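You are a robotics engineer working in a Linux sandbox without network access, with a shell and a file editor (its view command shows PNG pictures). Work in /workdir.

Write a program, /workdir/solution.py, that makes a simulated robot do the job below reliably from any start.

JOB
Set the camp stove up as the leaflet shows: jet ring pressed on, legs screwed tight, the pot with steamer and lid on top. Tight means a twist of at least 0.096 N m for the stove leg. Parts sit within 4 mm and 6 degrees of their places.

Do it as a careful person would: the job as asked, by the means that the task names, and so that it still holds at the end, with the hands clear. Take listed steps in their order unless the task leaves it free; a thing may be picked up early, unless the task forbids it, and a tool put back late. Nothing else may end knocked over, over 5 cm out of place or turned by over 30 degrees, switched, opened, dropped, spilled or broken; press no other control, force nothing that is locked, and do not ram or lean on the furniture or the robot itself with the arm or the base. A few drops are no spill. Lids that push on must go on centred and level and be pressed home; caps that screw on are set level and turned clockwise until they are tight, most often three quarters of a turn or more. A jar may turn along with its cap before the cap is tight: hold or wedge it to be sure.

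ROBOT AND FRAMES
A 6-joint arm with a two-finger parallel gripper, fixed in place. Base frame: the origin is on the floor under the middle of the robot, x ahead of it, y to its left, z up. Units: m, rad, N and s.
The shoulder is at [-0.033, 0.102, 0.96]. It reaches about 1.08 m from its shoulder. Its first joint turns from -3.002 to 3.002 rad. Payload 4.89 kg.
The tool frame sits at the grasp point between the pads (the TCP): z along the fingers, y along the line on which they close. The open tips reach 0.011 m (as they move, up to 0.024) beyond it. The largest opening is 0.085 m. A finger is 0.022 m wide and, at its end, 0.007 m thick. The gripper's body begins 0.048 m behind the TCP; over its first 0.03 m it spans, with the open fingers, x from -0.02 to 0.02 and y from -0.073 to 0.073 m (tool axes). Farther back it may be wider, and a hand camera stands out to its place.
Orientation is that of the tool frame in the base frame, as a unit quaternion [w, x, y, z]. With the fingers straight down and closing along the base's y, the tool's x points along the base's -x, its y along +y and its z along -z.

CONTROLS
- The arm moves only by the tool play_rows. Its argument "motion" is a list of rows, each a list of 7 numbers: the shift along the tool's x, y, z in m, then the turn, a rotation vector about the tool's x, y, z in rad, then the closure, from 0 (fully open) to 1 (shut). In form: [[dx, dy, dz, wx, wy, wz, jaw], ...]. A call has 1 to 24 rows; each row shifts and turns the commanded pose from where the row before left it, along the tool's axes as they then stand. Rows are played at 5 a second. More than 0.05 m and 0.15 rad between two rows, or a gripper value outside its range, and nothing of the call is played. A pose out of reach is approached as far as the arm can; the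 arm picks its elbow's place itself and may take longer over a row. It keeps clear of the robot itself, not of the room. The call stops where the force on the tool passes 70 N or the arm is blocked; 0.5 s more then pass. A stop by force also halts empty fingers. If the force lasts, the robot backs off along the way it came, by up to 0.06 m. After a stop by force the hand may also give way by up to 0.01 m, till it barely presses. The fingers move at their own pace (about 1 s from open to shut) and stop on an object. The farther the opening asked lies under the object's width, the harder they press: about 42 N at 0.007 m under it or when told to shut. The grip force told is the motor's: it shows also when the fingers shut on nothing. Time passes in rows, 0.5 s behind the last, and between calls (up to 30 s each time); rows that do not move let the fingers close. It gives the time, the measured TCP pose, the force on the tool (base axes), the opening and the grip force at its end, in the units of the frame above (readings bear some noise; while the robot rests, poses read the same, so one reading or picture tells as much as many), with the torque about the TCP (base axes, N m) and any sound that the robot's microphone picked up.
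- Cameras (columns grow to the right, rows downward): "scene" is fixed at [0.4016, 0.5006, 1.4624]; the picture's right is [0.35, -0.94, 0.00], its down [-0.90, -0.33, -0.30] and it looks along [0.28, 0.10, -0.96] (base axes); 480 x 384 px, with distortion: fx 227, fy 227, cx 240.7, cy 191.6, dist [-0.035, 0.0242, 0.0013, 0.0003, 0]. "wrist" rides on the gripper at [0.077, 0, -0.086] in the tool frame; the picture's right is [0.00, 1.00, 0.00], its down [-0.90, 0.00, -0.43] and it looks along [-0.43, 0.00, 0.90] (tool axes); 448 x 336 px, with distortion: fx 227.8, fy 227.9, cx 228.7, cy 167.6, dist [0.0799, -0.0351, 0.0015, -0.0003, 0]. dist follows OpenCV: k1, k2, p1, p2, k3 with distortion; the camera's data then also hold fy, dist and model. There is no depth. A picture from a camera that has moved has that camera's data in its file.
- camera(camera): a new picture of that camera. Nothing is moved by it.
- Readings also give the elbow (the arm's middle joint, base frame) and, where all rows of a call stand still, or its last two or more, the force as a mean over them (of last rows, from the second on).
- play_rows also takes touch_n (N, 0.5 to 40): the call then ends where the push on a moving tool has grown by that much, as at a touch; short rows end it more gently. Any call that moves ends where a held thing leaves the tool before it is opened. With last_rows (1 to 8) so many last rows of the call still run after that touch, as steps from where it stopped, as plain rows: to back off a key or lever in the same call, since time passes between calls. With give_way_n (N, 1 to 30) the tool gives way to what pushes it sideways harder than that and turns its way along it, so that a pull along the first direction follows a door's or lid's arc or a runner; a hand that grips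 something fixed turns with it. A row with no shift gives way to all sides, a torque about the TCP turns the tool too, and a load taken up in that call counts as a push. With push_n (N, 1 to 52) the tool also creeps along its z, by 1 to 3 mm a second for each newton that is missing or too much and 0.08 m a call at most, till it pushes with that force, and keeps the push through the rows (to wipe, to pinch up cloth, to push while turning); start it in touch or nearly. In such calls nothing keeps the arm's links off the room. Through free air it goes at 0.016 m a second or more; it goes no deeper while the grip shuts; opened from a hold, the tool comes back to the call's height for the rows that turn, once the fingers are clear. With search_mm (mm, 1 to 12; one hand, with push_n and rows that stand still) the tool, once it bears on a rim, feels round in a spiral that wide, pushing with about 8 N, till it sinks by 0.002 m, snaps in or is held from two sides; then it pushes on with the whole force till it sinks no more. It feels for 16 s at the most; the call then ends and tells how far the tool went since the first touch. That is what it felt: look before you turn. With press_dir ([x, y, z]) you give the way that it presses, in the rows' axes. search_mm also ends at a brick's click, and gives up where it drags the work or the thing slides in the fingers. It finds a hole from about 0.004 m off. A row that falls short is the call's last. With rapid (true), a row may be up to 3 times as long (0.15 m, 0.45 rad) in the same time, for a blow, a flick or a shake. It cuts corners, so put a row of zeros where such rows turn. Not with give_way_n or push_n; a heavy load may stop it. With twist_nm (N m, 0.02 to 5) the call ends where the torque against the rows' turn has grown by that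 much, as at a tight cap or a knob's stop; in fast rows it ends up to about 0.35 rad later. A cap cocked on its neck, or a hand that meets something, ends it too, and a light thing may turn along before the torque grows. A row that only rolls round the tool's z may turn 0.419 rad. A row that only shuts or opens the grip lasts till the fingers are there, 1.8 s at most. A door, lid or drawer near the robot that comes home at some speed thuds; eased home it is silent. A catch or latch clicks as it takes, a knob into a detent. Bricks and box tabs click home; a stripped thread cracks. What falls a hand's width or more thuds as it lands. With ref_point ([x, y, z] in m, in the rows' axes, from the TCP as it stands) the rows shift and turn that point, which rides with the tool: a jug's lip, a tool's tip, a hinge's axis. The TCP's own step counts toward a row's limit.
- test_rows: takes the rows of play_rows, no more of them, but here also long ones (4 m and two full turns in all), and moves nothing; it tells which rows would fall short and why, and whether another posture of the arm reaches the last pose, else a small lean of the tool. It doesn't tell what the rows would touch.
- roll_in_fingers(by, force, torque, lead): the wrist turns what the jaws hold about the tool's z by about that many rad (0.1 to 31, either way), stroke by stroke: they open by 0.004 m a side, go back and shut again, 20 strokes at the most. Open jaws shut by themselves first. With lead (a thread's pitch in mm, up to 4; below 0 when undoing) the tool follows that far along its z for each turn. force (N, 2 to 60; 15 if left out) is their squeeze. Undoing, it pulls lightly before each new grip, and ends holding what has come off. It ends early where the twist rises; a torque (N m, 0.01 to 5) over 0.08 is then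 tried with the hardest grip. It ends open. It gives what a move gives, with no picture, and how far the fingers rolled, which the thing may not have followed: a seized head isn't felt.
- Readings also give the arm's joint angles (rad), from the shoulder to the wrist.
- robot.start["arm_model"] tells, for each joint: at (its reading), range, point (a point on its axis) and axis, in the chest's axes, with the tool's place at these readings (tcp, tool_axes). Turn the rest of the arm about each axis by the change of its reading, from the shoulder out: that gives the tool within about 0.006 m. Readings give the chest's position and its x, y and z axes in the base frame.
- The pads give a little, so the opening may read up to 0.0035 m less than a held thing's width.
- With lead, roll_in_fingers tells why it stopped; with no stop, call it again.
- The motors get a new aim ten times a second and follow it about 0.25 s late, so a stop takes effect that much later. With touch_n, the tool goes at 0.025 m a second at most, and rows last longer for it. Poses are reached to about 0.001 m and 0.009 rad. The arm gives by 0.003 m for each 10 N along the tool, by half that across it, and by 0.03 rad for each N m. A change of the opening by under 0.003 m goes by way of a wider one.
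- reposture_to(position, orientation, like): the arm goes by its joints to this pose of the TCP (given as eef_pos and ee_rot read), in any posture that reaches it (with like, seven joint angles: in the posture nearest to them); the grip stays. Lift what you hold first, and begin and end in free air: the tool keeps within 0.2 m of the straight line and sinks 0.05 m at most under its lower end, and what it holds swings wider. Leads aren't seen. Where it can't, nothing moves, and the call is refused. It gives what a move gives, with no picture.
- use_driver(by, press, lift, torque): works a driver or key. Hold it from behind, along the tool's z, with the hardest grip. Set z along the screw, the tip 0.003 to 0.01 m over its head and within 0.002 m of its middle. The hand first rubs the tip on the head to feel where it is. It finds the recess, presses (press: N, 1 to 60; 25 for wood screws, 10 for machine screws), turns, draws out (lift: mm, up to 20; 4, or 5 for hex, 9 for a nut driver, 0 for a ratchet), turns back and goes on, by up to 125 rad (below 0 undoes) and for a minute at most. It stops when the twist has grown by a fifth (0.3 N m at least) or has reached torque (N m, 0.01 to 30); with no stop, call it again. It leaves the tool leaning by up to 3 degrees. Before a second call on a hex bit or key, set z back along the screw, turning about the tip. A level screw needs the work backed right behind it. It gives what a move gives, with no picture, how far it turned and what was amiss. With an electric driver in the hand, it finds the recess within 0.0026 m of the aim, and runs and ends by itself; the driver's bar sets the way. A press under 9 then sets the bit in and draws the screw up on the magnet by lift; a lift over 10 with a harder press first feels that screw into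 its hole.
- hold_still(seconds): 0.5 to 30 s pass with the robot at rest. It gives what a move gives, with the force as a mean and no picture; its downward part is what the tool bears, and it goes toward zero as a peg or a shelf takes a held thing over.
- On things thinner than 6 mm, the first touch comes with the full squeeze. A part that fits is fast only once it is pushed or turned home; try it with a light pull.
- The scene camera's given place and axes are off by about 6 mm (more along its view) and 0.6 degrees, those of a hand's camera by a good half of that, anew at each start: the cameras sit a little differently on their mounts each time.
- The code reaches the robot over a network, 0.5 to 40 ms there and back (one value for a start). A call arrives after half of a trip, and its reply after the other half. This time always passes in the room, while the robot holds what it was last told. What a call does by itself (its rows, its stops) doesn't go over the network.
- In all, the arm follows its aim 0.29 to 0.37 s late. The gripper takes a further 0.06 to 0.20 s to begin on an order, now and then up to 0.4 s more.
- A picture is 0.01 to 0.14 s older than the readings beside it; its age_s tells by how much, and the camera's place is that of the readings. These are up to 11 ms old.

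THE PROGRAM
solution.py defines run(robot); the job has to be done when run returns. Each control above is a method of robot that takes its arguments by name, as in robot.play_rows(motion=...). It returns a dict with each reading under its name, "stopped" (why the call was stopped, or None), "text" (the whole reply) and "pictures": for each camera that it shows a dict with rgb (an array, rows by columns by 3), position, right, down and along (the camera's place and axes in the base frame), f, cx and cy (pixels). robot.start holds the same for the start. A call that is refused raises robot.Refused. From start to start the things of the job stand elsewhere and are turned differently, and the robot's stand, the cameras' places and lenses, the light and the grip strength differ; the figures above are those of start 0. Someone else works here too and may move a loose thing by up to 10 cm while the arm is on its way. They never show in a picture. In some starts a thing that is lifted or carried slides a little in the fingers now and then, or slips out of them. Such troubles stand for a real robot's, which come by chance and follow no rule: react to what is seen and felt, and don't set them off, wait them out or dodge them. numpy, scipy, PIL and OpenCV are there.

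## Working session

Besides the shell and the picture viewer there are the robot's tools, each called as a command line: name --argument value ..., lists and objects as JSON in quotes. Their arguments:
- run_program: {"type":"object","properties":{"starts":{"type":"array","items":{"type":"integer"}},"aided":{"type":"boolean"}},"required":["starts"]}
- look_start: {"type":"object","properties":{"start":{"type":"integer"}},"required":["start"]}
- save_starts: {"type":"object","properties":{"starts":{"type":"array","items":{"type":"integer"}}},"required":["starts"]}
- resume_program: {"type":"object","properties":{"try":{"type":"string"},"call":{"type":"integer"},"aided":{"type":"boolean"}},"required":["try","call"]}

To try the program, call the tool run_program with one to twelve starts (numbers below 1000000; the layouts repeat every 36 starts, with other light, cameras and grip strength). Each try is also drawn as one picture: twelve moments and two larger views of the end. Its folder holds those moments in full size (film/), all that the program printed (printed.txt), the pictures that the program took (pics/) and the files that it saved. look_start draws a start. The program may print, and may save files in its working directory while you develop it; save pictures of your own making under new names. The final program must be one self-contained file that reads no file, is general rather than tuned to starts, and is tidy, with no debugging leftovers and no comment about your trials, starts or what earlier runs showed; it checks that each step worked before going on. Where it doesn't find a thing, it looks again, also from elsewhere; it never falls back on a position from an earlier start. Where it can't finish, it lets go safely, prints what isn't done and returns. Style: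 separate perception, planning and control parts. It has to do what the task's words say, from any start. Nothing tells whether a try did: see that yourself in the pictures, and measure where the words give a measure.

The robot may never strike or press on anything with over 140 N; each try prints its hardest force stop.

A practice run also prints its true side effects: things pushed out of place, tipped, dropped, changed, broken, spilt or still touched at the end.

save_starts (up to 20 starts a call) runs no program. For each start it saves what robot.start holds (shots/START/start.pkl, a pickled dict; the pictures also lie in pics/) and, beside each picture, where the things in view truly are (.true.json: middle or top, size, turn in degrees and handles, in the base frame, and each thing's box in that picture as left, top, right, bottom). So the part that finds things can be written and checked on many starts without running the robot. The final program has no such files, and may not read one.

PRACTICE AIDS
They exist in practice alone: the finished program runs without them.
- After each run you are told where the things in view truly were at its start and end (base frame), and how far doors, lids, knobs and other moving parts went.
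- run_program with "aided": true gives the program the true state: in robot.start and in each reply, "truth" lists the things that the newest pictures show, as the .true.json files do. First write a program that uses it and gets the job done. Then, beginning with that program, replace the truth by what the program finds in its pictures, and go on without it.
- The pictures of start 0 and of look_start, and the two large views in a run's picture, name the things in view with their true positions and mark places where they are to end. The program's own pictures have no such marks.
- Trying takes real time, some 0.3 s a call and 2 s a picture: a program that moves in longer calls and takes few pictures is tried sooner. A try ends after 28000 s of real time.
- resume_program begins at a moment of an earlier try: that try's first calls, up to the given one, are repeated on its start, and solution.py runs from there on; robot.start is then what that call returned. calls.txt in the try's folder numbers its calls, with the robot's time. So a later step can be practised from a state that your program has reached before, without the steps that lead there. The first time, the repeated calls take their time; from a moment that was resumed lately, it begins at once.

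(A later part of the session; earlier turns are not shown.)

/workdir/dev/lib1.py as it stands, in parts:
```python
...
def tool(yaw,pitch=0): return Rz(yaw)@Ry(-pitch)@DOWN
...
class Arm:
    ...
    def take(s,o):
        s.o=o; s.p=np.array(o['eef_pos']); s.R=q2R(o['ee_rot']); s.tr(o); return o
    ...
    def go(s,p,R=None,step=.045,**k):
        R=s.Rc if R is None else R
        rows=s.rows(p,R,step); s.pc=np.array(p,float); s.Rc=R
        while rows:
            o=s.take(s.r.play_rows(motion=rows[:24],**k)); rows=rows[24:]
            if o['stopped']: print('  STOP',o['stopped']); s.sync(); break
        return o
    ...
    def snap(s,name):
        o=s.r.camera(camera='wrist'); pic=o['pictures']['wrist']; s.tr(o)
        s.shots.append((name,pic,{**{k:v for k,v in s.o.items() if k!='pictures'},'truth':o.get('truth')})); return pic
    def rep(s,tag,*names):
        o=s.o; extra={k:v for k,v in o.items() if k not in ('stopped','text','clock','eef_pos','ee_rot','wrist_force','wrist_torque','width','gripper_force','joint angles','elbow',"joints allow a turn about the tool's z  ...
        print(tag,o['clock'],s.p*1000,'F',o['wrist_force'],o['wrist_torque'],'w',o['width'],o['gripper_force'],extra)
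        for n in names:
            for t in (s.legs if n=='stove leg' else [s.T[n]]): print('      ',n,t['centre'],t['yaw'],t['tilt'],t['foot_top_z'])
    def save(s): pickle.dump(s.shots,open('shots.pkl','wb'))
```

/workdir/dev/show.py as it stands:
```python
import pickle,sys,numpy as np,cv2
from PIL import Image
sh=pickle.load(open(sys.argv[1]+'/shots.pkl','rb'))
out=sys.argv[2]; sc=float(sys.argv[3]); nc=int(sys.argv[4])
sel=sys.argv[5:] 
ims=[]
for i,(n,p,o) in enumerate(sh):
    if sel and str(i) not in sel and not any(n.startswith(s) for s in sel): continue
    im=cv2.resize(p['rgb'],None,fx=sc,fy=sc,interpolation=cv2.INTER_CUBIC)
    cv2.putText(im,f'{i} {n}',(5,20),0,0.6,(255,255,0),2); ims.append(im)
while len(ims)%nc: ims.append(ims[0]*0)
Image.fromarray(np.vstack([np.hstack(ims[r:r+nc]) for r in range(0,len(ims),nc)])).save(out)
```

```bash
cd /workdir; head -90 runs/007_start9/printed.txt | cut -c1-220; python3 dev/show.py runs/007_start9 v/a.png .9 5
```

```text
   fine [ 0.2  -2.2   0.73] [-2.12 -5.24  2.73]
   fine [-0.3   0.4  -0.17] [-1.06 -2.62  2.73]
down 8.3 [345.4 754.  773. ] F [0.9, 0.0, -0.1] [0.0, 0.0, -0.01] w 0.0751 0.2 {}
grip 10.4 [345.4 754.  773.1] F [0.5, -0.1, 0.2] [0.01, -0.03, 0.01] w 0.0558 38.6 {'mean force': [0.07, 0.07, -0.06]}
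       brass burner [0.345, 0.754, 0.758] -42.0 0 [0.74, 0.776]
held 14.0 [344.  751.4 929.2] F [-0.2, 0.0, -1.1] [-0.04, 0.02, -0.04] w 0.0558 39.0 {'mean force': [0.04, -0.2, -1.0]}
       brass burner [0.344, 0.751, 0.914] -42.0 0 [0.896, 0.932]
   fine [0.9  1.5  0.13] [-0.28 -4.46  2.73]
   fine [-0.5  -0.3  -0.57] [-1.06 -2.62  2.73]
   fine [ 0.3  -0.8   0.93] [-1.06 -2.62  2.73]
   fine [-0.8   0.1  -0.87] [-1.06 -2.62  2.73]
   fine [0.1  0.8  0.63] [-1.06 -2.62  2.73]
over 21.6 [478.9 486.7 801.7] F [-0.4, 0.1, -1.0] [0.0, 0.02, 0.01] w 0.0558 38.9 {}
       brass burner [0.479, 0.486, 0.787] -42.0 0 [0.769, 0.805]
  STOP stopped in row 5: the force on the tool changed by as much as was asked; the commanded pose now lies on the row's line, as far along as the tool got
touch 23.2 [479.8 487.1 789.9] F [0.7, -1.3, -0.5] [-0.04, 0.01, 0.0] w 0.0558 39.1 {'stopped in row 5': "the force on the tool changed by as much as was asked; the commanded pose now lies on the row's line, as far along
       brass burner [0.48, 0.487, 0.775] -42.0 1 [0.756, 0.793]
       stove foot [0.479, 0.486, 0.751] 55.0 0 [0.74, 0.763]
hold 24.4 [479.8 487.2 790. ] F [-0.1, -0.4, -1.2] [-0.02, 0.01, -0.02] w 0.0558 39.1 {'mean force': [-0.53, -1.13, -0.42]}
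done 26.4 [478.1 486.7 850.6] F [0.9, -0.6, 0.0] [0.02, 0.0, -0.03] w 0.07 0.1 {}
       brass burner [0.479, 0.486, 0.773] -41.0 6 [0.752, 0.793]
       stove foot [0.479, 0.486, 0.751] 55.0 0 [0.74, 0.763]
   fine [-0.1  -0.9  -1.48] [2.9  3.41 0.89]
   fine [-0.2  -0.7   0.02] [ 4.47 -0.28  0.89]
   fine [ 0.5   0.1  -0.28] [ 4.47 -0.28  0.89]
   fine [-0.3   0.9  -0.38] [3.68 1.56 0.89]
   fine [-0.2   0.8  -0.38] [3.68 1.56 0.89]
down 38.0 [306.4 434.4 792.7] F [0.5, -0.7, 0.2] [0.02, 0.0, 0.04] w 0.0553 0.2 {}
grip 39.6 [306.4 434.4 792.8] F [-0.3, -0.6, 0.6] [-0.02, 0.02, 0.01] w 0.0003 23.8 {'mean force': [-0.03, 0.15, -0.11]}
       wick tube [0.249, 0.516, 0.76] -46.0 0 [0.74, 0.78]
held 43.3 [305.9 434.7 931. ] F [-0.1, 0.1, -0.1] [0.0, 0.01, 0.0] w 0.0003 23.7 {'mean force': [-0.03, 0.01, -0.07]}
       wick tube [0.249, 0.516, 0.76] -46.0 0 [0.74, 0.78]
   fine [-0.6  -0.9   1.82] [2.9  3.41 0.89]
   fine [ 0.2  -0.2  -0.48] [ 4.46 -0.28  2.73]
over 46.9 [478.8 486.2 848.9] F [0.3, -0.3, -0.2] [0.02, -0.02, 0.04] w 0.0003 23.3 {}
       wick tube [0.249, 0.516, 0.76] -46.0 0 [0.74, 0.78]
touch 50.2 [478.2 485.3 801.6] F [0.0, 0.4, -1.1] [-0.01, -0.01, -0.03] w 0.0003 23.4 {}
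       wick tube [0.249, 0.516, 0.76] -46.0 0 [0.74, 0.78]
       stove foot [0.479, 0.486, 0.751] 55.0 0 [0.74, 0.763]
hold 51.3 [478.3 485.3 801.8] F [-0.2, -0.6, -1.0] [0.01, 0.02, 0.01] w 0.0003 23.3 {'mean force': [0.09, -0.02, -0.09]}
done 55.2 [479.1 485.  861.2] F [0.5, -1.1, 0.3] [0.04, -0.01, 0.0] w 0.0504 0.0 {}
       wick tube [0.249, 0.516, 0.76] -46.0 0 [0.74, 0.78]
       brass burner [0.479, 0.486, 0.77] -37.0 0 [0.752, 0.788]
   fine [1.5  1.5  0.61] [0.28 4.46 0.11]
   fine [ 0.2   0.2  -0.49] [2.9  3.4  0.11]
down 63.2 [416.7 363.4 764.7] F [0.4, 0.8, 0.0] [0.02, 0.0, 0.03] w 0.0751 0.0 {}
grip 65.0 [416.9 363.4 765.1] F [-0.5, -0.2, -0.2] [0.03, 0.0, 0.02] w 0.0569 38.2 {'mean force': [-0.06, -0.19, -0.09]}
       jet ring [0.417, 0.363, 0.75] -137.0 0 [0.74, 0.76]
held 68.8 [417.5 364.  932.7] F [0.1, 0.4, 0.0] [0.0, 0.0, -0.03] w 0.0569 39.0 {'mean force': [0.04, -0.19, -0.43]}
       jet ring [0.417, 0.364, 0.918] -137.0 0 [0.908, 0.928]
   fine [-0.5   1.   -1.09] [3.68 1.56 0.89]
   fine [-0.1   0.2  -1.39] [3.68 1.56 0.89]
over 72.4 [479.1 485.8 829.9] F [-0.4, 0.7, -0.7] [0.01, 0.02, 0.02] w 0.0569 39.1 {}
       jet ring [0.479, 0.486, 0.814] -137.0 0 [0.804, 0.825]
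  STOP stopped in row 9: the force on the tool changed by as much as was asked; the commanded pose now lies on the row's line, as far along as the tool got
touch 74.8 [478.5 486.2 805.6] F [-0.1, 0.9, -1.8] [0.0, 0.0, 0.0] w 0.0569 38.6 {'heard': 'snap', 'stopped in row 9': "the force on the tool changed by as much as was asked; the commanded pose now lies on the row's line
       jet ring [0.478, 0.486, 0.79] -137.0 0 [0.78, 0.8]
       stove foot [0.479, 0.486, 0.751] 55.0 0 [0.74, 0.763]
press 75.6 [478.6 486.2 805.5] F [0.7, -0.9, -0.6] [-0.01, 0.02, 0.01] w 0.0569 39.1 {}
press 76.5 [478.6 486.2 805.5] F [-0.7, -0.3, 1.4] [-0.02, 0.01, -0.03] w 0.0569 38.8 {}
press 77.3 [478.6 486.2 805.4] F [-1.1, 0.1, 5.2] [-0.05, 0.01, 0.01] w 0.0569 38.5 {}
press 78.2 [478.6 486.3 805.4] F [-1.5, -0.4, 6.2] [-0.04, 0.03, -0.01] w 0.0569 38.4 {}
press 79.0 [478.7 486.3 805.4] F [-1.7, -1.7, 9.3] [-0.07, 0.03, 0.02] w 0.0569 38.9 {}
press 79.9 [478.7 486.3 805.4] F [-3.2, -1.9, 12.4] [-0.07, 0.05, 0.05] w 0.0569 39.3 {}
press 80.7 [478.8 486.4 805.4] F [-2.7, -1.2, 13.5] [-0.09, 0.11, 0.01] w 0.0569 39.3 {}
press 81.6 [478.9 486.5 805.4] F [-3.2, -3.3, 16.7] [-0.08, 0.06, 0.0] w 0.0569 39.0 {}
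press 82.4 [479.  486.5 805.4] F [-3.5, -3.0, 18.1] [-0.1, 0.1, 0.0] w 0.0569 38.7 {}
press 83.3 [479.2 486.5 805.3] F [-4.4, -2.5, 20.4] [-0.07, 0.08, -0.03] w 0.0569 38.6 {}
press 84.1 [479.4 486.7 805. ] F [-3.9, -3.7, 21.4] [-0.02, 0.1, 0.03] w 0.0569 38.5 {}
press 85.0 [479.4 486.9 804.2] F [-2.3, -1.5, 22.5] [-0.02, 0.01, 0.03] w 0.0569 38.9 {}
press 85.8 [479.6 487.  803.3] F [-2.7, -1.8, 22.3] [-0.02, 0.02, 0.07] w 0.0569 38.5 {}
press 86.7 [479.7 487.  802.1] F [-2.6, -1.9, 22.4] [-0.03, 0.02, 0.08] w 0.0569 39.3 {}
pressed 86.7 [479.7 487.  802.1] F [-2.6, -1.9, 22.4] [-0.03, 0.02, 0.08] w 0.0569 39.3 {}
       jet ring [0.479, 0.487, 0.79] -137.0 0 [0.78, 0.8]
       brass burner [0.479, 0.487, 0.77] -37.0 0 [0.752, 0.788]
done 90.3 [479.2 486.5 869.8] F [0.5, 0.8, 0.0] [-0.02, 0.01, -0.01] w 0.07 0.1 {}
       jet ring [0.479, 0.487, 0.79] -137.0 0 [0.78, 0.8]
       brass burner [0.479, 0.487, 0.77] -37.0 0 [0.752, 0.788]
   fine [ 0.6  -0.6   2.23] [-1.56  3.68 -6.19]
   fine [-0.2   0.1  -1.37] [-0.78  1.84 -6.19]
down 98.2 [510.8 651.7 820. ] F [0.1, 0.3, 0.8] [0.01, 0.0, 0.01] w 0.0361 0.1 {}
grip 99.7 [510.8 651.7 820.2] F [-0.5, -0.5, 0.7] [0.0, -0.01, -0.04] w 0.0161 39.4 {'mean force': [0.05, 0.2, 0.19]}
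       stove leg [0.478, 0.686, 0.789] -47.0 0 [0.745, 0.833]
       stove leg [0.51, 0.651, 0.789] -47.0 1 [0.745, 0.833]
       stove leg [0.544, 0.616, 0.789] -47.0 0 [0.745, 0.833]
held 103.1 [511.4 650.8 928.8] F [-0.4, 0.0, -0.6] [0.0, -0.03, -0.02] w 0.0161 40.2 {'mean force': [-0.05, -0.31, -0.99]}
       stove leg [0.478, 0.686, 0.789] -47.0 0 [0.745, 0.833]
       stove leg [0.511, 0.65, 0.898] -47.0 1 [0.854, 0.942]
       stove leg [0.544, 0.616, 0.789] -47.0 0 [0.745, 0.833]
   fine [-0.08  2.78 -2.47] [-1.56  3.68 -6.19]
```

View /workdir/v/a.png

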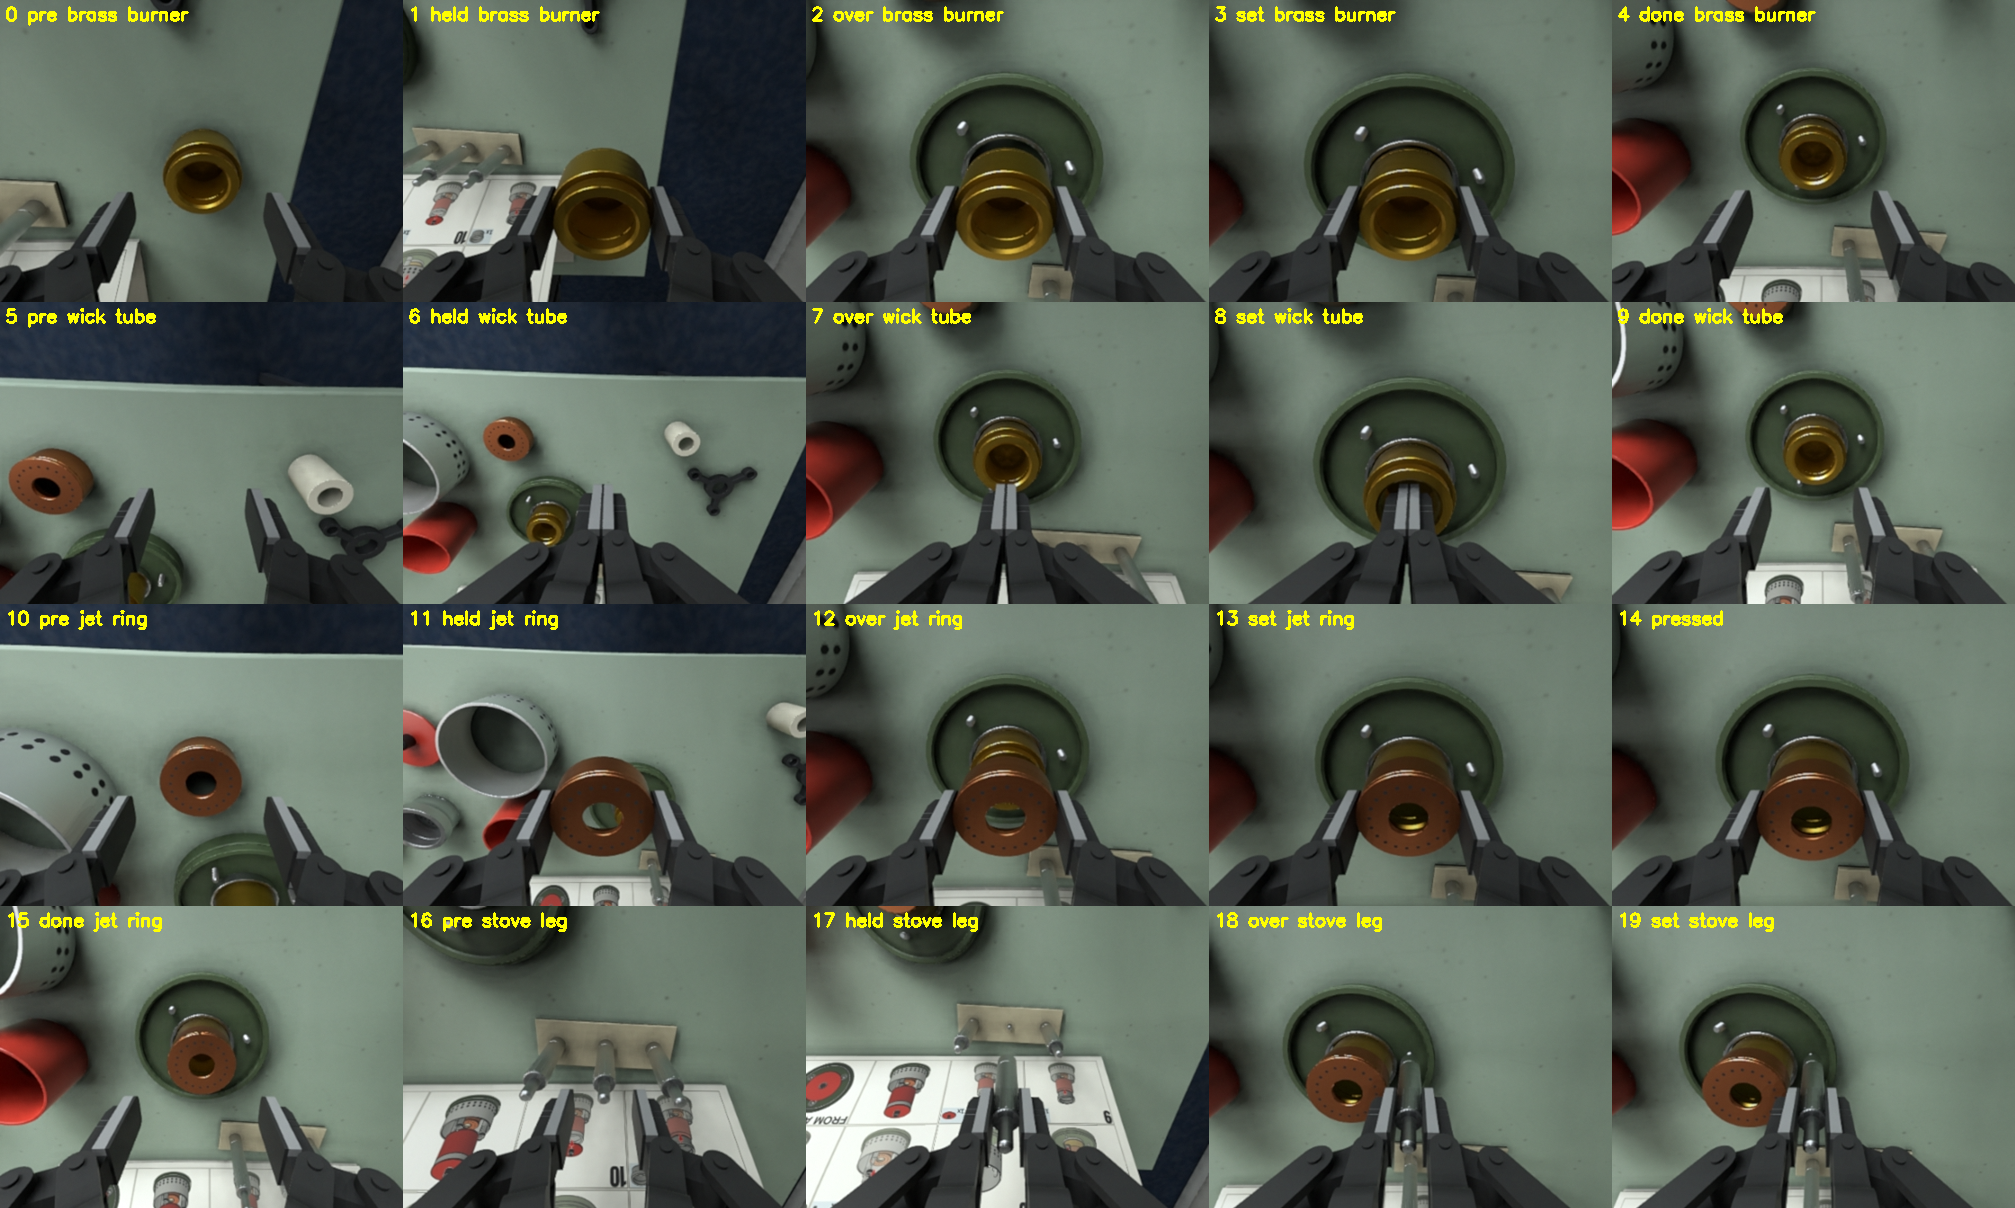

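```bash
cd /workdir; cat dev/lib1.py > solution.py; cat >> solution.py <<'E'
def run(robot):
    a=Arm(robot); log=[]
    a.go([.5,.5,.9],tool(.8))
    def rec(tag): log.append((tag,a.pc.copy(),a.p.copy(),a.o['joint angles'],a.o['ee_rot'],a.o['elbow'])); print(tag,(a.pc-[.5,.5,.9])*1000,(a.p-[.5,.5,.9])*1000,(a.p-a.pc)*1000,a.o['joint angles'])
    r=np.array([.707,.707,0]); t=np.array([-.707,.707,0]); z=np.array([0,0,-1.])
    for nm,d in (('t',t),('r',r),('z',z)):
        for sg in (1,-1):
            for k in range(16):
                a.go(a.pc+sg*d*.0003); rec(nm)
    for k in range(12):
        a.go(a.pc+z*.004); rec('Z')
    pickle.dump(log,open('log.pkl','wb'))
E
```

```text
(no output)
```

run_program --starts '[9]' --aided true

```text
start 9: the program ran to its end; ended at 93 s after 109 calls; force stops 0; side effects: none; picture: runs/008_start9/film.png
truly, at the start (base frame, m): stove foot middle [0.479, 0.486, 0.751], turned 55.0 degrees; brass burner middle [0.345, 0.754, 0.758], turned -42.0 degrees; wick tube middle [0.306, 0.435, 0.76], turned -43.0 degrees; wind shield middle [0.527, 0.293, 0.769], turned -45.0 degrees; trivet middle [0.243, 0.632, 0.745], turned 78.0 degrees; enamel pot middle [0.611, 0.384, 0.773], turned 133.0 degrees; steamer basket middle [0.722, 0.284, 0.76], turned -71.0 degrees; pot lid middle [0.621, 0.202, 0.753], turned -35.0 degrees; jet ring middle [0.417, 0.363, 0.75], turned -137.0 degrees; stove leg middle [0.478, 0.686, 0.789], turned -47.0 degrees; stove leg middle [0.511, 0.651, 0.789], turned -47.0 degrees; stove leg middle [0.544, 0.616, 0.789], turned -47.0 degrees; leg holder middle [0.511, 0.651, 0.748], turned -47.0 degrees; leaflet middle [0.667, 0.696, 0.873], turned -44.0 degrees
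truly, at the end (base frame, m): stove foot middle [0.479, 0.486, 0.751], turned 55.0 degrees; brass burner middle [0.345, 0.754, 0.758], turned -42.0 degrees; wick tube middle [0.306, 0.435, 0.76], turned -43.0 degrees; wind shield middle [0.527, 0.293, 0.769], turned -45.0 degrees; trivet middle [0.243, 0.632, 0.745], turned 78.0 degrees; enamel pot middle [0.611, 0.384, 0.773], turned 133.0 degrees; steamer basket middle [0.722, 0.284, 0.76], turned -71.0 degrees; pot lid middle [0.621, 0.202, 0.753], turned -35.0 degrees; jet ring middle [0.417, 0.363, 0.75], turned -137.0 degrees; stove leg middle [0.478, 0.686, 0.789], turned -47.0 degrees; stove leg middle [0.511, 0.651, 0.789], turned -47.0 degrees; stove leg middle [0.544, 0.616, 0.789], turned -47.0 degrees; leg holder middle [0.511, 0.651, 0.748], turned -47.0 degrees; leaflet middle [0.667, 0.696, 0.873], turned -44.0 degrees; trail meal pack middle [0.821, 0.228, 0.753], turned -43.0 degrees; breakfast muesli pack middle [0.709, 0.119, 0.756], turned -47.0 degrees
.   0.  -0.4] [0.648, 0.518, 0.0, 1.562, 2.079, 1.571, -0.154]
z [ 0.   0.  -3.3] [ 0.6 -0.5 -2.9] [ 0.6 -0.5  0.4] [0.646, 0.517, 0.0, 1.562, 2.077, 1.571, -0.155]
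z [ 0.  0. -3.] [ 0.  0. -3.] [ 0.  0. -0.] [0.648, 0.517, 0.0, 1.562, 2.077, 1.571, -0.154]
z [ 0.   0.  -2.7] [ 0.  0. -3.] [ 0.   0.  -0.3] [0.648, 0.517, 0.0, 1.562, 2.077, 1.571, -0.154]
z [ 0.   0.  -2.4] [-0.2  0.1 -1.7] [-0.2  0.1  0.7] [0.646, 0.515, 0.0, 1.56, 2.075, 1.571, -0.154]
z [ 0.   0.  -2.1] [-0.1  0.1 -1.8] [-0.1  0.1  0.3] [0.646, 0.515, 0.0, 1.56, 2.075, 1.571, -0.154]
z [ 0.   0.  -1.8] [ 0.  0. -1.] [0.  0.  0.8] [0.646, 0.515, 0.0, 1.559, 2.073, 1.571, -0.154]
z [ 0.   0.  -1.5] [-0.1  0.  -1. ] [-0.1  0.   0.5] [0.646, 0.515, 0.0, 1.559, 2.073, 1.571, -0.154]
z [ 0.   0.  -1.2] [-0.1  0.  -1. ] [-0.1  0.   0.2] [0.646, 0.515, 0.0, 1.559, 2.073, 1.571, -0.154]
z [ 0.   0.  -0.9] [-0.1  0.  -1. ] [-0.1  0.  -0.1] [0.646, 0.515, 0.0, 1.559, 2.073, 1.571, -0.154]
z [ 0.   0.  -0.6] [ 0.  0. -1.] [ 0.   0.  -0.4] [0.646, 0.515, 0.0, 1.559, 2.073, 1.571, -0.154]
z [ 0.   0.  -0.3] [-0.1  0.  -1. ] [-0.1  0.  -0.7] [0.646, 0.515, 0.0, 1.559, 2.073, 1.571, -0.154]
z [0. 0. 0.] [-0.1  0.1  0.2] [-0.1  0.1  0.2] [0.646, 0.513, 0.0, 1.559, 2.07, 1.571, -0.154]
Z [ 0.  0. -4.] [-0.2  0.  -3.9] [-0.2  0.   0.1] [0.646, 0.518, 0.0, 1.562, 2.079, 1.571, -0.154]
Z [ 0.  0. -8.] [ 0.8 -0.7 -8.2] [ 0.8 -0.7 -0.2] [0.646, 0.522, 0.0, 1.567, 2.089, 1.571, -0.155]
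Z [  0.   0. -12.] [ -0.1   0.1 -12.1] [-0.1  0.1 -0.1] [0.646, 0.527, 0.0, 1.571, 2.096, 1.571, -0.154]
Z [  0.   0. -16.] [  0.   -0.1 -16.4] [ 0.  -0.1 -0.4] [0.646, 0.532, 0.0, 1.574, 2.107, 1.571, -0.154]
Z [  0.   0. -20.] [  0.    0.3 -20.3] [ 0.   0.3 -0.3] [0.646, 0.538, 0.0, 1.58, 2.115, 1.571, -0.154]
Z [  0.   0. -24.] [  0.    0.1 -24.3] [ 0.   0.1 -0.3] [0.646, 0.543, 0.0, 1.583, 2.124, 1.571, -0.154]
Z [  0.   0. -28.] [  0.    0.2 -28.3] [ 0.   0.2 -0.3] [0.646, 0.548, 0.0, 1.587, 2.133, 1.571, -0.154]
Z [  0.   0. -32.] [ -0.3   0.1 -32. ] [-0.3  0.1  0. ] [0.646, 0.552, 0.0, 1.59, 2.142, 1.571, -0.154]
Z [  0.   0. -36.] [  0.    0.  -36.3] [ 0.   0.  -0.3] [0.646, 0.557, 0.0, 1.593, 2.15, 1.571, -0.154]
Z [  0.   0. -40.] [  1.    0.1 -40.4] [ 1.   0.1 -0.4] [0.646, 0.564, 0.0, 1.593, 2.157, 1.571, -0.155]
Z [  0.   0. -44.] [ -0.2   0.1 -43.7] [-0.2  0.1  0.3] [0.646, 0.567, 0.0, 1.6, 2.166, 1.571, -0.154]
Z [  0.   0. -48.] [ -0.1   0.1 -47.5] [-0.1  0.1  0.5] [0.646, 0.572, 0.0, 1.604, 2.175, 1.571, -0.155]
```

```bash
cd /workdir; cat runs/008_start9/printed.txt
```

```text
t [-0.21  0.21  0.  ] [-0.7 -0.7 -0.3] [-0.49 -0.91 -0.3 ] [0.646, 0.511, 0.0, 1.562, 2.072, 1.571, -0.155]
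t [-0.42  0.42  0.  ] [-0.7  1.  -0.2] [-0.28  0.58 -0.2 ] [0.648, 0.513, 0.0, 1.557, 2.07, 1.571, -0.152]
t [-0.64  0.64  0.  ] [-0.8  1.  -0.3] [-0.16  0.36 -0.3 ] [0.648, 0.513, 0.0, 1.559, 2.07, 1.571, -0.152]
t [-0.85  0.85  0.  ] [-0.7  1.  -0.3] [ 0.15  0.15 -0.3 ] [0.648, 0.513, 0.0, 1.559, 2.07, 1.571, -0.152]
t [-1.06  1.06  0.  ] [-0.8  1.  -0.3] [ 0.26 -0.06 -0.3 ] [0.648, 0.513, 0.0, 1.559, 2.07, 1.571, -0.152]
t [-1.27  1.27  0.  ] [-1.6  1.6 -0.3] [-0.33  0.33 -0.3 ] [0.649, 0.515, 0.0, 1.557, 2.07, 1.571, -0.152]
t [-1.48  1.48  0.  ] [-1.6  1.6 -0.3] [-0.12  0.12 -0.3 ] [0.649, 0.515, 0.0, 1.557, 2.07, 1.571, -0.152]
t [-1.7  1.7  0. ] [-2.2  2.5 -0.3] [-0.5  0.8 -0.3] [0.651, 0.515, 0.0, 1.557, 2.07, 1.571, -0.15]
t [-1.91  1.91  0.  ] [-2.2  2.4 -0.4] [-0.29  0.49 -0.4 ] [0.651, 0.515, 0.0, 1.557, 2.07, 1.571, -0.15]
t [-2.12  2.12  0.  ] [-2.2  2.4 -0.4] [-0.08  0.28 -0.4 ] [0.651, 0.515, 0.0, 1.557, 2.07, 1.571, -0.15]
t [-2.33  2.33  0.  ] [-2.2  2.4 -0.4] [ 0.13  0.07 -0.4 ] [0.651, 0.515, 0.0, 1.557, 2.07, 1.571, -0.15]
t [-2.55  2.55  0.  ] [-3.   3.1  0. ] [-0.45  0.55  0.  ] [0.653, 0.515, 0.0, 1.557, 2.07, 1.571, -0.148]
t [-2.76  2.76  0.  ] [-3.   3.  -0.1] [-0.24  0.24 -0.1 ] [0.653, 0.515, 0.0, 1.557, 2.07, 1.571, -0.148]
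t [-2.97  2.97  0.  ] [-3.   3.  -0.1] [-0.03  0.03 -0.1 ] [0.653, 0.515, 0.0, 1.557, 2.07, 1.571, -0.148]
t [-3.18  3.18  0.  ] [-3.   3.  -0.1] [ 0.18 -0.18 -0.1 ] [0.653, 0.515, 0.0, 1.557, 2.07, 1.571, -0.148]
t [-3.39  3.39  0.  ] [-3.   3.  -0.1] [ 0.39 -0.39 -0.1 ] [0.653, 0.515, 0.0, 1.557, 2.07, 1.571, -0.148]
t [-3.18  3.18  0.  ] [-3.   3.  -0.1] [ 0.18 -0.18 -0.1 ] [0.653, 0.515, 0.0, 1.557, 2.07, 1.571, -0.148]
t [-2.97  2.97  0.  ] [-3.   3.  -0.1] [-0.03  0.03 -0.1 ] [0.653, 0.515, 0.0, 1.557, 2.07, 1.571, -0.148]
t [-2.76  2.76  0.  ] [-3.   3.  -0.1] [-0.24  0.24 -0.1 ] [0.653, 0.515, 0.0, 1.557, 2.07, 1.571, -0.148]
t [-2.55  2.55  0.  ] [-2.2  2.1 -0.2] [ 0.35 -0.45 -0.2 ] [0.651, 0.515, 0.0, 1.557, 2.07, 1.571, -0.15]
t [-2.33  2.33  0.  ] [-2.2  2.1 -0.1] [ 0.13 -0.23 -0.1 ] [0.651, 0.515, 0.0, 1.557, 2.07, 1.571, -0.15]
t [-2.12  2.12  0.  ] [-2.2  2.1 -0.2] [-0.08 -0.02 -0.2 ] [0.651, 0.515, 0.0, 1.557, 2.07, 1.571, -0.15]
t [-1.91  1.91  0.  ] [-2.2  2.1 -0.1] [-0.29  0.19 -0.1 ] [0.651, 0.515, 0.0, 1.557, 2.07, 1.571, -0.15]
t [-1.7  1.7  0. ] [-2.2  2.1 -0.2] [-0.5  0.4 -0.2] [0.651, 0.515, 0.0, 1.557, 2.07, 1.571, -0.15]
t [-1.48  1.48  0.  ] [-1.4  1.5 -0.3] [ 0.08  0.02 -0.3 ] [0.649, 0.513, 0.0, 1.559, 2.07, 1.571, -0.152]
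t [-1.27  1.27  0.  ] [-1.4  1.5 -0.2] [-0.13  0.23 -0.2 ] [0.649, 0.513, 0.0, 1.559, 2.07, 1.571, -0.152]
t [-1.06  1.06  0.  ] [-0.7  0.7 -0.2] [ 0.36 -0.36 -0.2 ] [0.648, 0.513, 0.0, 1.559, 2.07, 1.571, -0.154]
t [-0.85  0.85  0.  ] [-0.8  0.7 -0.2] [ 0.05 -0.15 -0.2 ] [0.648, 0.513, 0.0, 1.559, 2.07, 1.571, -0.154]
t [-0.64  0.64  0.  ] [0.1 0.3 0.8] [ 0.74 -0.34  0.8 ] [0.646, 0.513, 0.0, 1.557, 2.068, 1.571, -0.154]
t [-0.42  0.42  0.  ] [-0.3  0.1 -0.2] [ 0.12 -0.32 -0.2 ] [0.648, 0.513, 0.0, 1.559, 2.072, 1.571, -0.154]
t [-0.21  0.21  0.  ] [-0.3  0.1 -0.2] [-0.09 -0.11 -0.2 ] [0.648, 0.513, 0.0, 1.559, 2.072, 1.571, -0.154]
t [0. 0. 0.] [-0.3  0.1 -0.2] [-0.3  0.1 -0.2] [0.648, 0.513, 0.0, 1.559, 2.072, 1.571, -0.154]
r [0.21 0.21 0.  ] [-0.3  0.1 -0.2] [-0.51 -0.11 -0.2 ] [0.648, 0.513, 0.0, 1.559, 2.072, 1.571, -0.154]
r [0.42 0.42 0.  ] [-0.3  0.1 -0.2] [-0.72 -0.32 -0.2 ] [0.648, 0.513, 0.0, 1.559, 2.072, 1.571, -0.154]
r [0.64 0.64 0.  ] [ 0.6  0.9 -0.2] [-0.04  0.26 -0.2 ] [0.648, 0.517, 0.0, 1.555, 2.07, 1.571, -0.154]
r [0.85 0.85 0.  ] [ 0.6  0.9 -0.2] [-0.25  0.05 -0.2 ] [0.648, 0.517, 0.0, 1.555, 2.07, 1.571, -0.154]
r [1.06 1.06 0.  ] [ 0.6  0.9 -0.2] [-0.46 -0.16 -0.2 ] [0.648, 0.517, 0.0, 1.555, 2.07, 1.571, -0.154]
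r [1.27 1.27 0.  ] [ 0.6  0.9 -0.2] [-0.67 -0.37 -0.2 ] [0.648, 0.517, 0.0, 1.555, 2.07, 1.571, -0.154]
r [1.48 1.48 0.  ] [ 1.3  1.4 -0.4] [-0.18 -0.08 -0.4 ] [0.648, 0.518, 0.0, 1.552, 2.068, 1.571, -0.154]
r [1.7 1.7 0. ] [ 1.3  1.4 -0.4] [-0.4 -0.3 -0.4] [0.648, 0.518, 0.0, 1.552, 2.068, 1.571, -0.154]
r [1.91 1.91 0.  ] [ 1.3  1.4 -0.4] [-0.61 -0.51 -0.4 ] [0.648, 0.518, 0.0, 1.552, 2.068, 1.571, -0.154]
r [2.12 2.12 0.  ] [ 2.3  2.4 -0.3] [ 0.18  0.28 -0.3 ] [0.648, 0.52, 0.0, 1.548, 2.066, 1.571, -0.154]
r [2.33 2.33 0.  ] [ 2.2  2.3 -0.3] [-0.13 -0.03 -0.3 ] [0.648, 0.52, 0.0, 1.548, 2.066, 1.571, -0.154]
r [2.55 2.55 0.  ] [ 2.2  2.3 -0.3] [-0.35 -0.25 -0.3 ] [0.648, 0.52, 0.0, 1.548, 2.066, 1.571, -0.154]
r [2.76 2.76 0.  ] [ 2.9  3.3 -0.5] [ 0.14  0.54 -0.5 ] [0.648, 0.522, 0.0, 1.545, 2.066, 1.571, -0.154]
r [2.97 2.97 0.  ] [ 2.8  3.2 -0.4] [-0.17  0.23 -0.4 ] [0.648, 0.522, 0.0, 1.545, 2.066, 1.571, -0.154]
r [3.18 3.18 0.  ] [ 2.8  3.2 -0.4] [-0.38  0.02 -0.4 ] [0.648, 0.522, 0.0, 1.545, 2.066, 1.571, -0.154]
r [3.39 3.39 0.  ] [ 3.5  3.7 -0.2] [ 0.11  0.31 -0.2 ] [0.648, 0.524, 0.0, 1.541, 2.065, 1.571, -0.154]
r [3.18 3.18 0.  ] [3.5 3.9 0.9] [0.32 0.72 0.9 ] [0.648, 0.524, 0.0, 1.539, 2.063, 1.571, -0.154]
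r [2.97 2.97 0.  ] [ 2.8  3.  -0.3] [-0.17  0.03 -0.3 ] [0.648, 0.522, 0.0, 1.545, 2.066, 1.571, -0.154]
r [2.76 2.76 0.  ] [ 2.8  3.1 -0.3] [ 0.04  0.34 -0.3 ] [0.648, 0.522, 0.0, 1.545, 2.066, 1.571, -0.154]
r [2.55 2.55 0.  ] [ 2.8  3.  -0.3] [ 0.25  0.45 -0.3 ] [0.648, 0.522, 0.0, 1.545, 2.066, 1.571, -0.154]
r [2.33 2.33 0.  ] [ 1.9  2.3 -0.4] [-0.43 -0.03 -0.4 ] [0.648, 0.52, 0.0, 1.548, 2.066, 1.571, -0.154]
r [2.12 2.12 0.  ] [ 2.   2.3 -0.4] [-0.12  0.18 -0.4 ] [0.648, 0.52, 0.0, 1.548, 2.066, 1.571, -0.154]
r [1.91 1.91 0.  ] [ 2.2  2.1 -0.4] [ 0.29  0.19 -0.4 ] [0.648, 0.52, 0.0, 1.548, 2.066, 1.571, -0.154]
r [1.7 1.7 0. ] [ 2.7  1.5 -0.3] [ 1.  -0.2 -0.3] [0.646, 0.52, 0.0, 1.548, 2.066, 1.571, -0.155]
r [1.48 1.48 0.  ] [2.2 0.8 0.7] [ 0.72 -0.68  0.7 ] [0.646, 0.517, 0.0, 1.55, 2.066, 1.571, -0.155]
r [1.27 1.27 0.  ] [2.1 0.9 0.8] [ 0.83 -0.37  0.8 ] [0.646, 0.517, 0.0, 1.55, 2.066, 1.571, -0.155]
r [1.06 1.06 0.  ] [ 1.3  1.5 -0.2] [ 0.24  0.44 -0.2 ] [0.648, 0.518, 0.0, 1.552, 2.068, 1.571, -0.154]
r [0.85 0.85 0.  ] [ 1.1  0.3 -0.1] [ 0.25 -0.55 -0.1 ] [0.646, 0.515, 0.0, 1.555, 2.07, 1.571, -0.155]
r [0.64 0.64 0.  ] [ 1.2  0.3 -0.1] [ 0.56 -0.34 -0.1 ] [0.646, 0.515, 0.0, 1.555, 2.07, 1.571, -0.155]
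r [0.42 0.42 0.  ] [ 1.2  0.4 -0.1] [ 0.78 -0.02 -0.1 ] [0.646, 0.515, 0.0, 1.555, 2.07, 1.571, -0.155]
r [0.21 0.21 0.  ] [ 1.2  0.4 -0.1] [ 0.99  0.19 -0.1 ] [0.646, 0.515, 0.0, 1.555, 2.07, 1.571, -0.155]
r [0. 0. 0.] [ 1.2  0.4 -0.1] [ 1.2  0.4 -0.1] [0.646, 0.515, 0.0, 1.555, 2.07, 1.571, -0.155]
z [ 0.   0.  -0.3] [ 0.8 -0.6 -0.1] [ 0.8 -0.6  0.2] [0.646, 0.513, 0.0, 1.559, 2.07, 1.571, -0.155]
z [ 0.   0.  -0.6] [ 0.8 -0.6 -0.1] [ 0.8 -0.6  0.5] [0.646, 0.513, 0.0, 1.559, 2.07, 1.571, -0.155]
z [ 0.   0.  -0.9] [ 0.8 -0.6 -0.1] [ 0.8 -0.6  0.8] [0.646, 0.513, 0.0, 1.559, 2.07, 1.571, -0.155]
z [ 0.   0.  -1.2] [ 0.6 -0.6 -1. ] [ 0.6 -0.6  0.2] [0.646, 0.515, 0.0, 1.559, 2.073, 1.571, -0.155]
z [ 0.   0.  -1.5] [ 0.6 -0.6 -0.9] [ 0.6 -0.6  0.6] [0.646, 0.515, 0.0, 1.559, 2.073, 1.571, -0.155]
z [ 0.   0.  -1.8] [ 0.6 -0.4 -2.1] [ 0.6 -0.4 -0.3] [0.646, 0.515, 0.0, 1.56, 2.075, 1.571, -0.155]
z [ 0.   0.  -2.1] [ 0.6 -0.4 -2. ] [ 0.6 -0.4  0.1] [0.646, 0.515, 0.0, 1.56, 2.075, 1.571, -0.155]
z [ 0.   0.  -2.4] [-0.1  0.2 -2. ] [-0.1  0.2  0.4] [0.648, 0.515, 0.0, 1.56, 2.075, 1.571, -0.154]
z [ 0.   0.  -2.7] [-0.1  0.2 -2.1] [-0.1  0.2  0.6] [0.648, 0.515, 0.0, 1.56, 2.075, 1.571, -0.154]
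z [ 0.  0. -3.] [ 0.5  0.8 -3. ] [ 0.5  0.8 -0. ] [0.648, 0.518, 0.0, 1.557, 2.075, 1.571, -0.154]
z [ 0.   0.  -3.3] [-0.1  0.2 -3.1] [-0.1  0.2  0.2] [0.648, 0.517, 0.0, 1.562, 2.077, 1.571, -0.154]
z [ 0.   0.  -3.6] [ 0.4 -0.3 -4. ] [ 0.4 -0.3 -0.4] [0.646, 0.518, 0.0, 1.562, 2.079, 1.571, -0.155]
z [ 0.   0.  -3.9] [-0.1  0.2 -4.1] [-0.1  0.2 -0.2] [0.648, 0.518, 0.0, 1.562, 2.079, 1.571, -0.154]
z [ 0.   0.  -4.2] [-0.9 -0.4 -3.9] [-0.9 -0.4  0.3] [0.646, 0.515, 0.0, 1.566, 2.08, 1.571, -0.154]
z [ 0.   0.  -4.5] [-1.  -0.5 -3.9] [-1.  -0.5  0.6] [0.646, 0.517, 0.0, 1.566, 2.08, 1.571, -0.154]
z [ 0.   0.  -4.8] [-1.  -0.5 -3.9] [-1.  -0.5  0.9] [0.646, 0.517, 0.0, 1.566, 2.08, 1.571, -0.154]
z [ 0.   0.  -4.5] [-0.1  0.  -4.1] [-0.1  0.   0.4] [0.648, 0.518, 0.0, 1.562, 2.079, 1.571, -0.154]
z [ 0.   0.  -4.2] [ 0.  0. -4.] [0.  0.  0.2] [0.648, 0.518, 0.0, 1.562, 2.079, 1.571, -0.154]
z [ 0.   0.  -3.9] [-0.1  0.  -4. ] [-0.1  0.  -0.1] [0.648, 0.518, 0.0, 1.562, 2.079, 1.571, -0.154]
z [ 0.   0.  -3.6] [ 0.  0. -4.] [ 0.   0.  -0.4] [0.648, 0.518, 0.0, 1.562, 2.079, 1.571, -0.154]
z [ 0.   0.  -3.3] [ 0.6 -0.5 -2.9] [ 0.6 -0.5  0.4] [0.646, 0.517, 0.0, 1.562, 2.077, 1.571, -0.155]
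z [ 0.  0. -3.] [ 0.  0. -3.] [ 0.  0. -0.] [0.648, 0.517, 0.0, 1.562, 2.077, 1.571, -0.154]
z [ 0.   0.  -2.7] [ 0.  0. -3.] [ 0.   0.  -0.3] [0.648, 0.517, 0.0, 1.562, 2.077, 1.571, -0.154]
z [ 0.   0.  -2.4] [-0.2  0.1 -1.7] [-0.2  0.1  0.7] [0.646, 0.515, 0.0, 1.56, 2.075, 1.571, -0.154]
z [ 0.   0.  -2.1] [-0.1  0.1 -1.8] [-0.1  0.1  0.3] [0.646, 0.515, 0.0, 1.56, 2.075, 1.571, -0.154]
z [ 0.   0.  -1.8] [ 0.  0. -1.] [0.  0.  0.8] [0.646, 0.515, 0.0, 1.559, 2.073, 1.571, -0.154]
z [ 0.   0.  -1.5] [-0.1  0.  -1. ] [-0.1  0.   0.5] [0.646, 0.515, 0.0, 1.559, 2.073, 1.571, -0.154]
z [ 0.   0.  -1.2] [-0.1  0.  -1. ] [-0.1  0.   0.2] [0.646, 0.515, 0.0, 1.559, 2.073, 1.571, -0.154]
z [ 0.   0.  -0.9] [-0.1  0.  -1. ] [-0.1  0.  -0.1] [0.646, 0.515, 0.0, 1.559, 2.073, 1.571, -0.154]
z [ 0.   0.  -0.6] [ 0.  0. -1.] [ 0.   0.  -0.4] [0.646, 0.515, 0.0, 1.559, 2.073, 1.571, -0.154]
z [ 0.   0.  -0.3] [-0.1  0.  -1. ] [-0.1  0.  -0.7] [0.646, 0.515, 0.0, 1.559, 2.073, 1.571, -0.154]
z [0. 0. 0.] [-0.1  0.1  0.2] [-0.1  0.1  0.2] [0.646, 0.513, 0.0, 1.559, 2.07, 1.571, -0.154]
Z [ 0.  0. -4.] [-0.2  0.  -3.9] [-0.2  0.   0.1] [0.646, 0.518, 0.0, 1.562, 2.079, 1.571, -0.154]
Z [ 0.  0. -8.] [ 0.8 -0.7 -8.2] [ 0.8 -0.7 -0.2] [0.646, 0.522, 0.0, 1.567, 2.089, 1.571, -0.155]
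Z [  0.   0. -12.] [ -0.1   0.1 -12.1] [-0.1  0.1 -0.1] [0.646, 0.527, 0.0, 1.571, 2.096, 1.571, -0.154]
Z [  0.   0. -16.] [  0.   -0.1 -16.4] [ 0.  -0.1 -0.4] [0.646, 0.532, 0.0, 1.574, 2.107, 1.571, -0.154]
Z [  0.   0. -20.] [  0.    0.3 -20.3] [ 0.   0.3 -0.3] [0.646, 0.538, 0.0, 1.58, 2.115, 1.571, -0.154]
Z [  0.   0. -24.] [  0.    0.1 -24.3] [ 0.   0.1 -0.3] [0.646, 0.543, 0.0, 1.583, 2.124, 1.571, -0.154]
Z [  0.   0. -28.] [  0.    0.2 -28.3] [ 0.   0.2 -0.3] [0.646, 0.548, 0.0, 1.587, 2.133, 1.571, -0.154]
Z [  0.   0. -32.] [ -0.3   0.1 -32. ] [-0.3  0.1  0. ] [0.646, 0.552, 0.0, 1.59, 2.142, 1.571, -0.154]
Z [  0.   0. -36.] [  0.    0.  -36.3] [ 0.   0.  -0.3] [0.646, 0.557, 0.0, 1.593, 2.15, 1.571, -0.154]
Z [  0.   0. -40.] [  1.    0.1 -40.4] [ 1.   0.1 -0.4] [0.646, 0.564, 0.0, 1.593, 2.157, 1.571, -0.155]
Z [  0.   0. -44.] [ -0.2   0.1 -43.7] [-0.2  0.1  0.3] [0.646, 0.567, 0.0, 1.6, 2.166, 1.571, -0.154]
Z [  0.   0. -48.] [ -0.1   0.1 -47.5] [-0.1  0.1  0.5] [0.646, 0.572, 0.0, 1.604, 2.175, 1.571, -0.155]
```

```bash
cd /workdir; tail -5 runs/007_start9/calls.txt; cat dev/lib1.py > solution.py; cat >> solution.py <<'E'
Z=.74
def run(robot):
    a=Arm(robot)
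    try: job(a,robot)
    finally: a.save()
def job(a,robot):
    a.jaw=1
    a.take(robot.play_rows(motion=[[0,0,0,0,0,0,1]]*3,push_n=8,search_mm=4)); a.snap('search'); a.rep('search','stove leg','stove foot'); print(a.o['text'])
    for k in range(6):
        a.take(robot.roll_in_fingers(by=3.14,lead=1.0,torque=.13)); a.snap('roll'); a.rep('roll','stove leg','stove foot')
E
```

```text
103 106.5 s play_rows
104 106.5 s camera
105 107.9 s play_rows
106 108.0 s camera
107 109.1 s hold_still
```

resume_program --try "runs/007_start9" --call 107 --aided true

```text
start 9: the program ran to its end; ended at 219 s after 14 calls; force stops 0; side effects: none; picture: runs/009_start9/film.png
truly, at the start (base frame, m): stove foot middle [0.479, 0.486, 0.751], turned 55.0 degrees; brass burner middle [0.345, 0.754, 0.758], turned -42.0 degrees; wick tube middle [0.306, 0.435, 0.76], turned -43.0 degrees; wind shield middle [0.527, 0.293, 0.769], turned -45.0 degrees; trivet middle [0.243, 0.632, 0.745], turned 78.0 degrees; enamel pot middle [0.611, 0.384, 0.773], turned 133.0 degrees; steamer basket middle [0.722, 0.284, 0.76], turned -71.0 degrees; pot lid middle [0.621, 0.202, 0.753], turned -35.0 degrees; jet ring middle [0.417, 0.363, 0.75], turned -137.0 degrees; stove leg middle [0.478, 0.686, 0.789], turned -47.0 degrees; stove leg middle [0.511, 0.651, 0.789], turned -47.0 degrees; stove leg middle [0.544, 0.616, 0.789], turned -47.0 degrees; leg holder middle [0.511, 0.651, 0.748], turned -47.0 degrees; leaflet middle [0.667, 0.696, 0.873], turned -44.0 degrees
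truly, at the end (base frame, m): stove foot middle [0.477, 0.486, 0.751], turned 54.0 degrees; brass burner middle [0.478, 0.487, 0.77], turned -38.0 degrees; wick tube middle [0.249, 0.516, 0.76], turned -46.0 degrees; wind shield middle [0.527, 0.293, 0.769], turned -45.0 degrees; trivet middle [0.243, 0.632, 0.745], turned 78.0 degrees; enamel pot middle [0.611, 0.384, 0.773], turned 133.0 degrees; steamer basket middle [0.722, 0.284, 0.76], turned -71.0 degrees; pot lid middle [0.621, 0.202, 0.753], turned -35.0 degrees; jet ring middle [0.478, 0.487, 0.79], turned -139.0 degrees; stove leg middle [0.441, 0.513, 0.797], turned -49.0 degrees; stove leg middle [0.544, 0.616, 0.789], turned -47.0 degrees; leg holder middle [0.511, 0.651, 0.748], turned -47.0 degrees; leaflet middle [0.667, 0.696, 0.873], turned -44.0 degrees
or is held from two sides; the commanded pose is now the measured one
roll 129.5 [440.7 512.8 831.1] F [-0.4, 0.2, -1.1] [0.0, 0.05, 0.01] w 0.0249 0.1 {'mean force': [-0.01, 0.06, 0.02], 'fingers rolled': 3.142, 'strokes': 3}
       stove leg [0.478, 0.686, 0.789] -47.0 0 [0.745, 0.833]
       stove leg [0.441, 0.513, 0.8] 133.0 0 [0.756, 0.844]
       stove leg [0.544, 0.616, 0.789] -47.0 0 [0.745, 0.833]
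       stove foot [0.477, 0.486, 0.751] 54.0 0 [0.74, 0.763]
roll 147.3 [441.  513.3 830.8] F [-0.1, 0.4, -0.1] [0.03, -0.02, -0.02] w 0.0249 0.1 {'mean force': [-0.07, -0.08, -0.05], 'fingers rolled': 3.142, 'strokes': 3}
       stove leg [0.478, 0.686, 0.789] -47.0 0 [0.745, 0.833]
       stove leg [0.441, 0.513, 0.799] -47.0 0 [0.755, 0.843]
       stove leg [0.544, 0.616, 0.789] -47.0 0 [0.745, 0.833]
       stove foot [0.477, 0.486, 0.751] 54.0 0 [0.74, 0.763]
roll 164.9 [440.4 512.7 830.7] F [0.0, 0.0, 0.4] [0.01, -0.03, -0.01] w 0.0249 0.0 {'mean force': [-0.21, 0.03, -0.2], 'fingers rolled': 3.142, 'strokes': 3}
       stove leg [0.478, 0.686, 0.789] -47.0 0 [0.745, 0.833]
       stove leg [0.441, 0.513, 0.799] 133.0 0 [0.755, 0.843]
       stove leg [0.544, 0.616, 0.789] -47.0 0 [0.745, 0.833]
       stove foot [0.477, 0.486, 0.751] 54.0 0 [0.74, 0.763]
roll 182.5 [441.  513.3 830.4] F [0.7, 0.9, -0.3] [0.0, 0.03, -0.02] w 0.0249 0.1 {'mean force': [-0.19, 0.1, 0.08], 'fingers rolled': 3.142, 'strokes': 3}
       stove leg [0.478, 0.686, 0.789] -47.0 0 [0.745, 0.833]
       stove leg [0.441, 0.513, 0.798] -47.0 0 [0.754, 0.842]
       stove leg [0.544, 0.616, 0.789] -47.0 0 [0.745, 0.833]
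       stove foot [0.477, 0.486, 0.751] 54.0 0 [0.74, 0.763]
roll 200.6 [441.  513.4 830.6] F [0.3, -0.8, 0.2] [0.01, 0.0, 0.01] w 0.0249 0.0 {'mean force': [-0.05, -0.04, 0.07], 'fingers rolled': 3.142, 'strokes': 3}
       stove leg [0.478, 0.686, 0.789] -47.0 0 [0.745, 0.833]
       stove leg [0.441, 0.513, 0.798] 132.0 0 [0.754, 0.842]
       stove leg [0.544, 0.616, 0.789] -47.0 0 [0.745, 0.833]
       stove foot [0.477, 0.486, 0.751] 54.0 0 [0.74, 0.763]
roll 218.5 [440.6 513.3 830.5] F [-0.5, -0.3, -0.3] [-0.03, -0.03, 0.03] w 0.0249 0.0 {'mean force': [0.06, 0.05, 0.06], 'fingers rolled': 3.142, 'strokes': 3}
       stove leg [0.478, 0.686, 0.789] -47.0 0 [0.745, 0.833]
       stove leg [0.441, 0.513, 0.797] -49.0 0 [0.753, 0.841]
       stove leg [0.544, 0.616, 0.789] -47.0 0 [0.745, 0.833]
       stove foot [0.477, 0.486, 0.751] 54.0 0 [0.74, 0.763]
```

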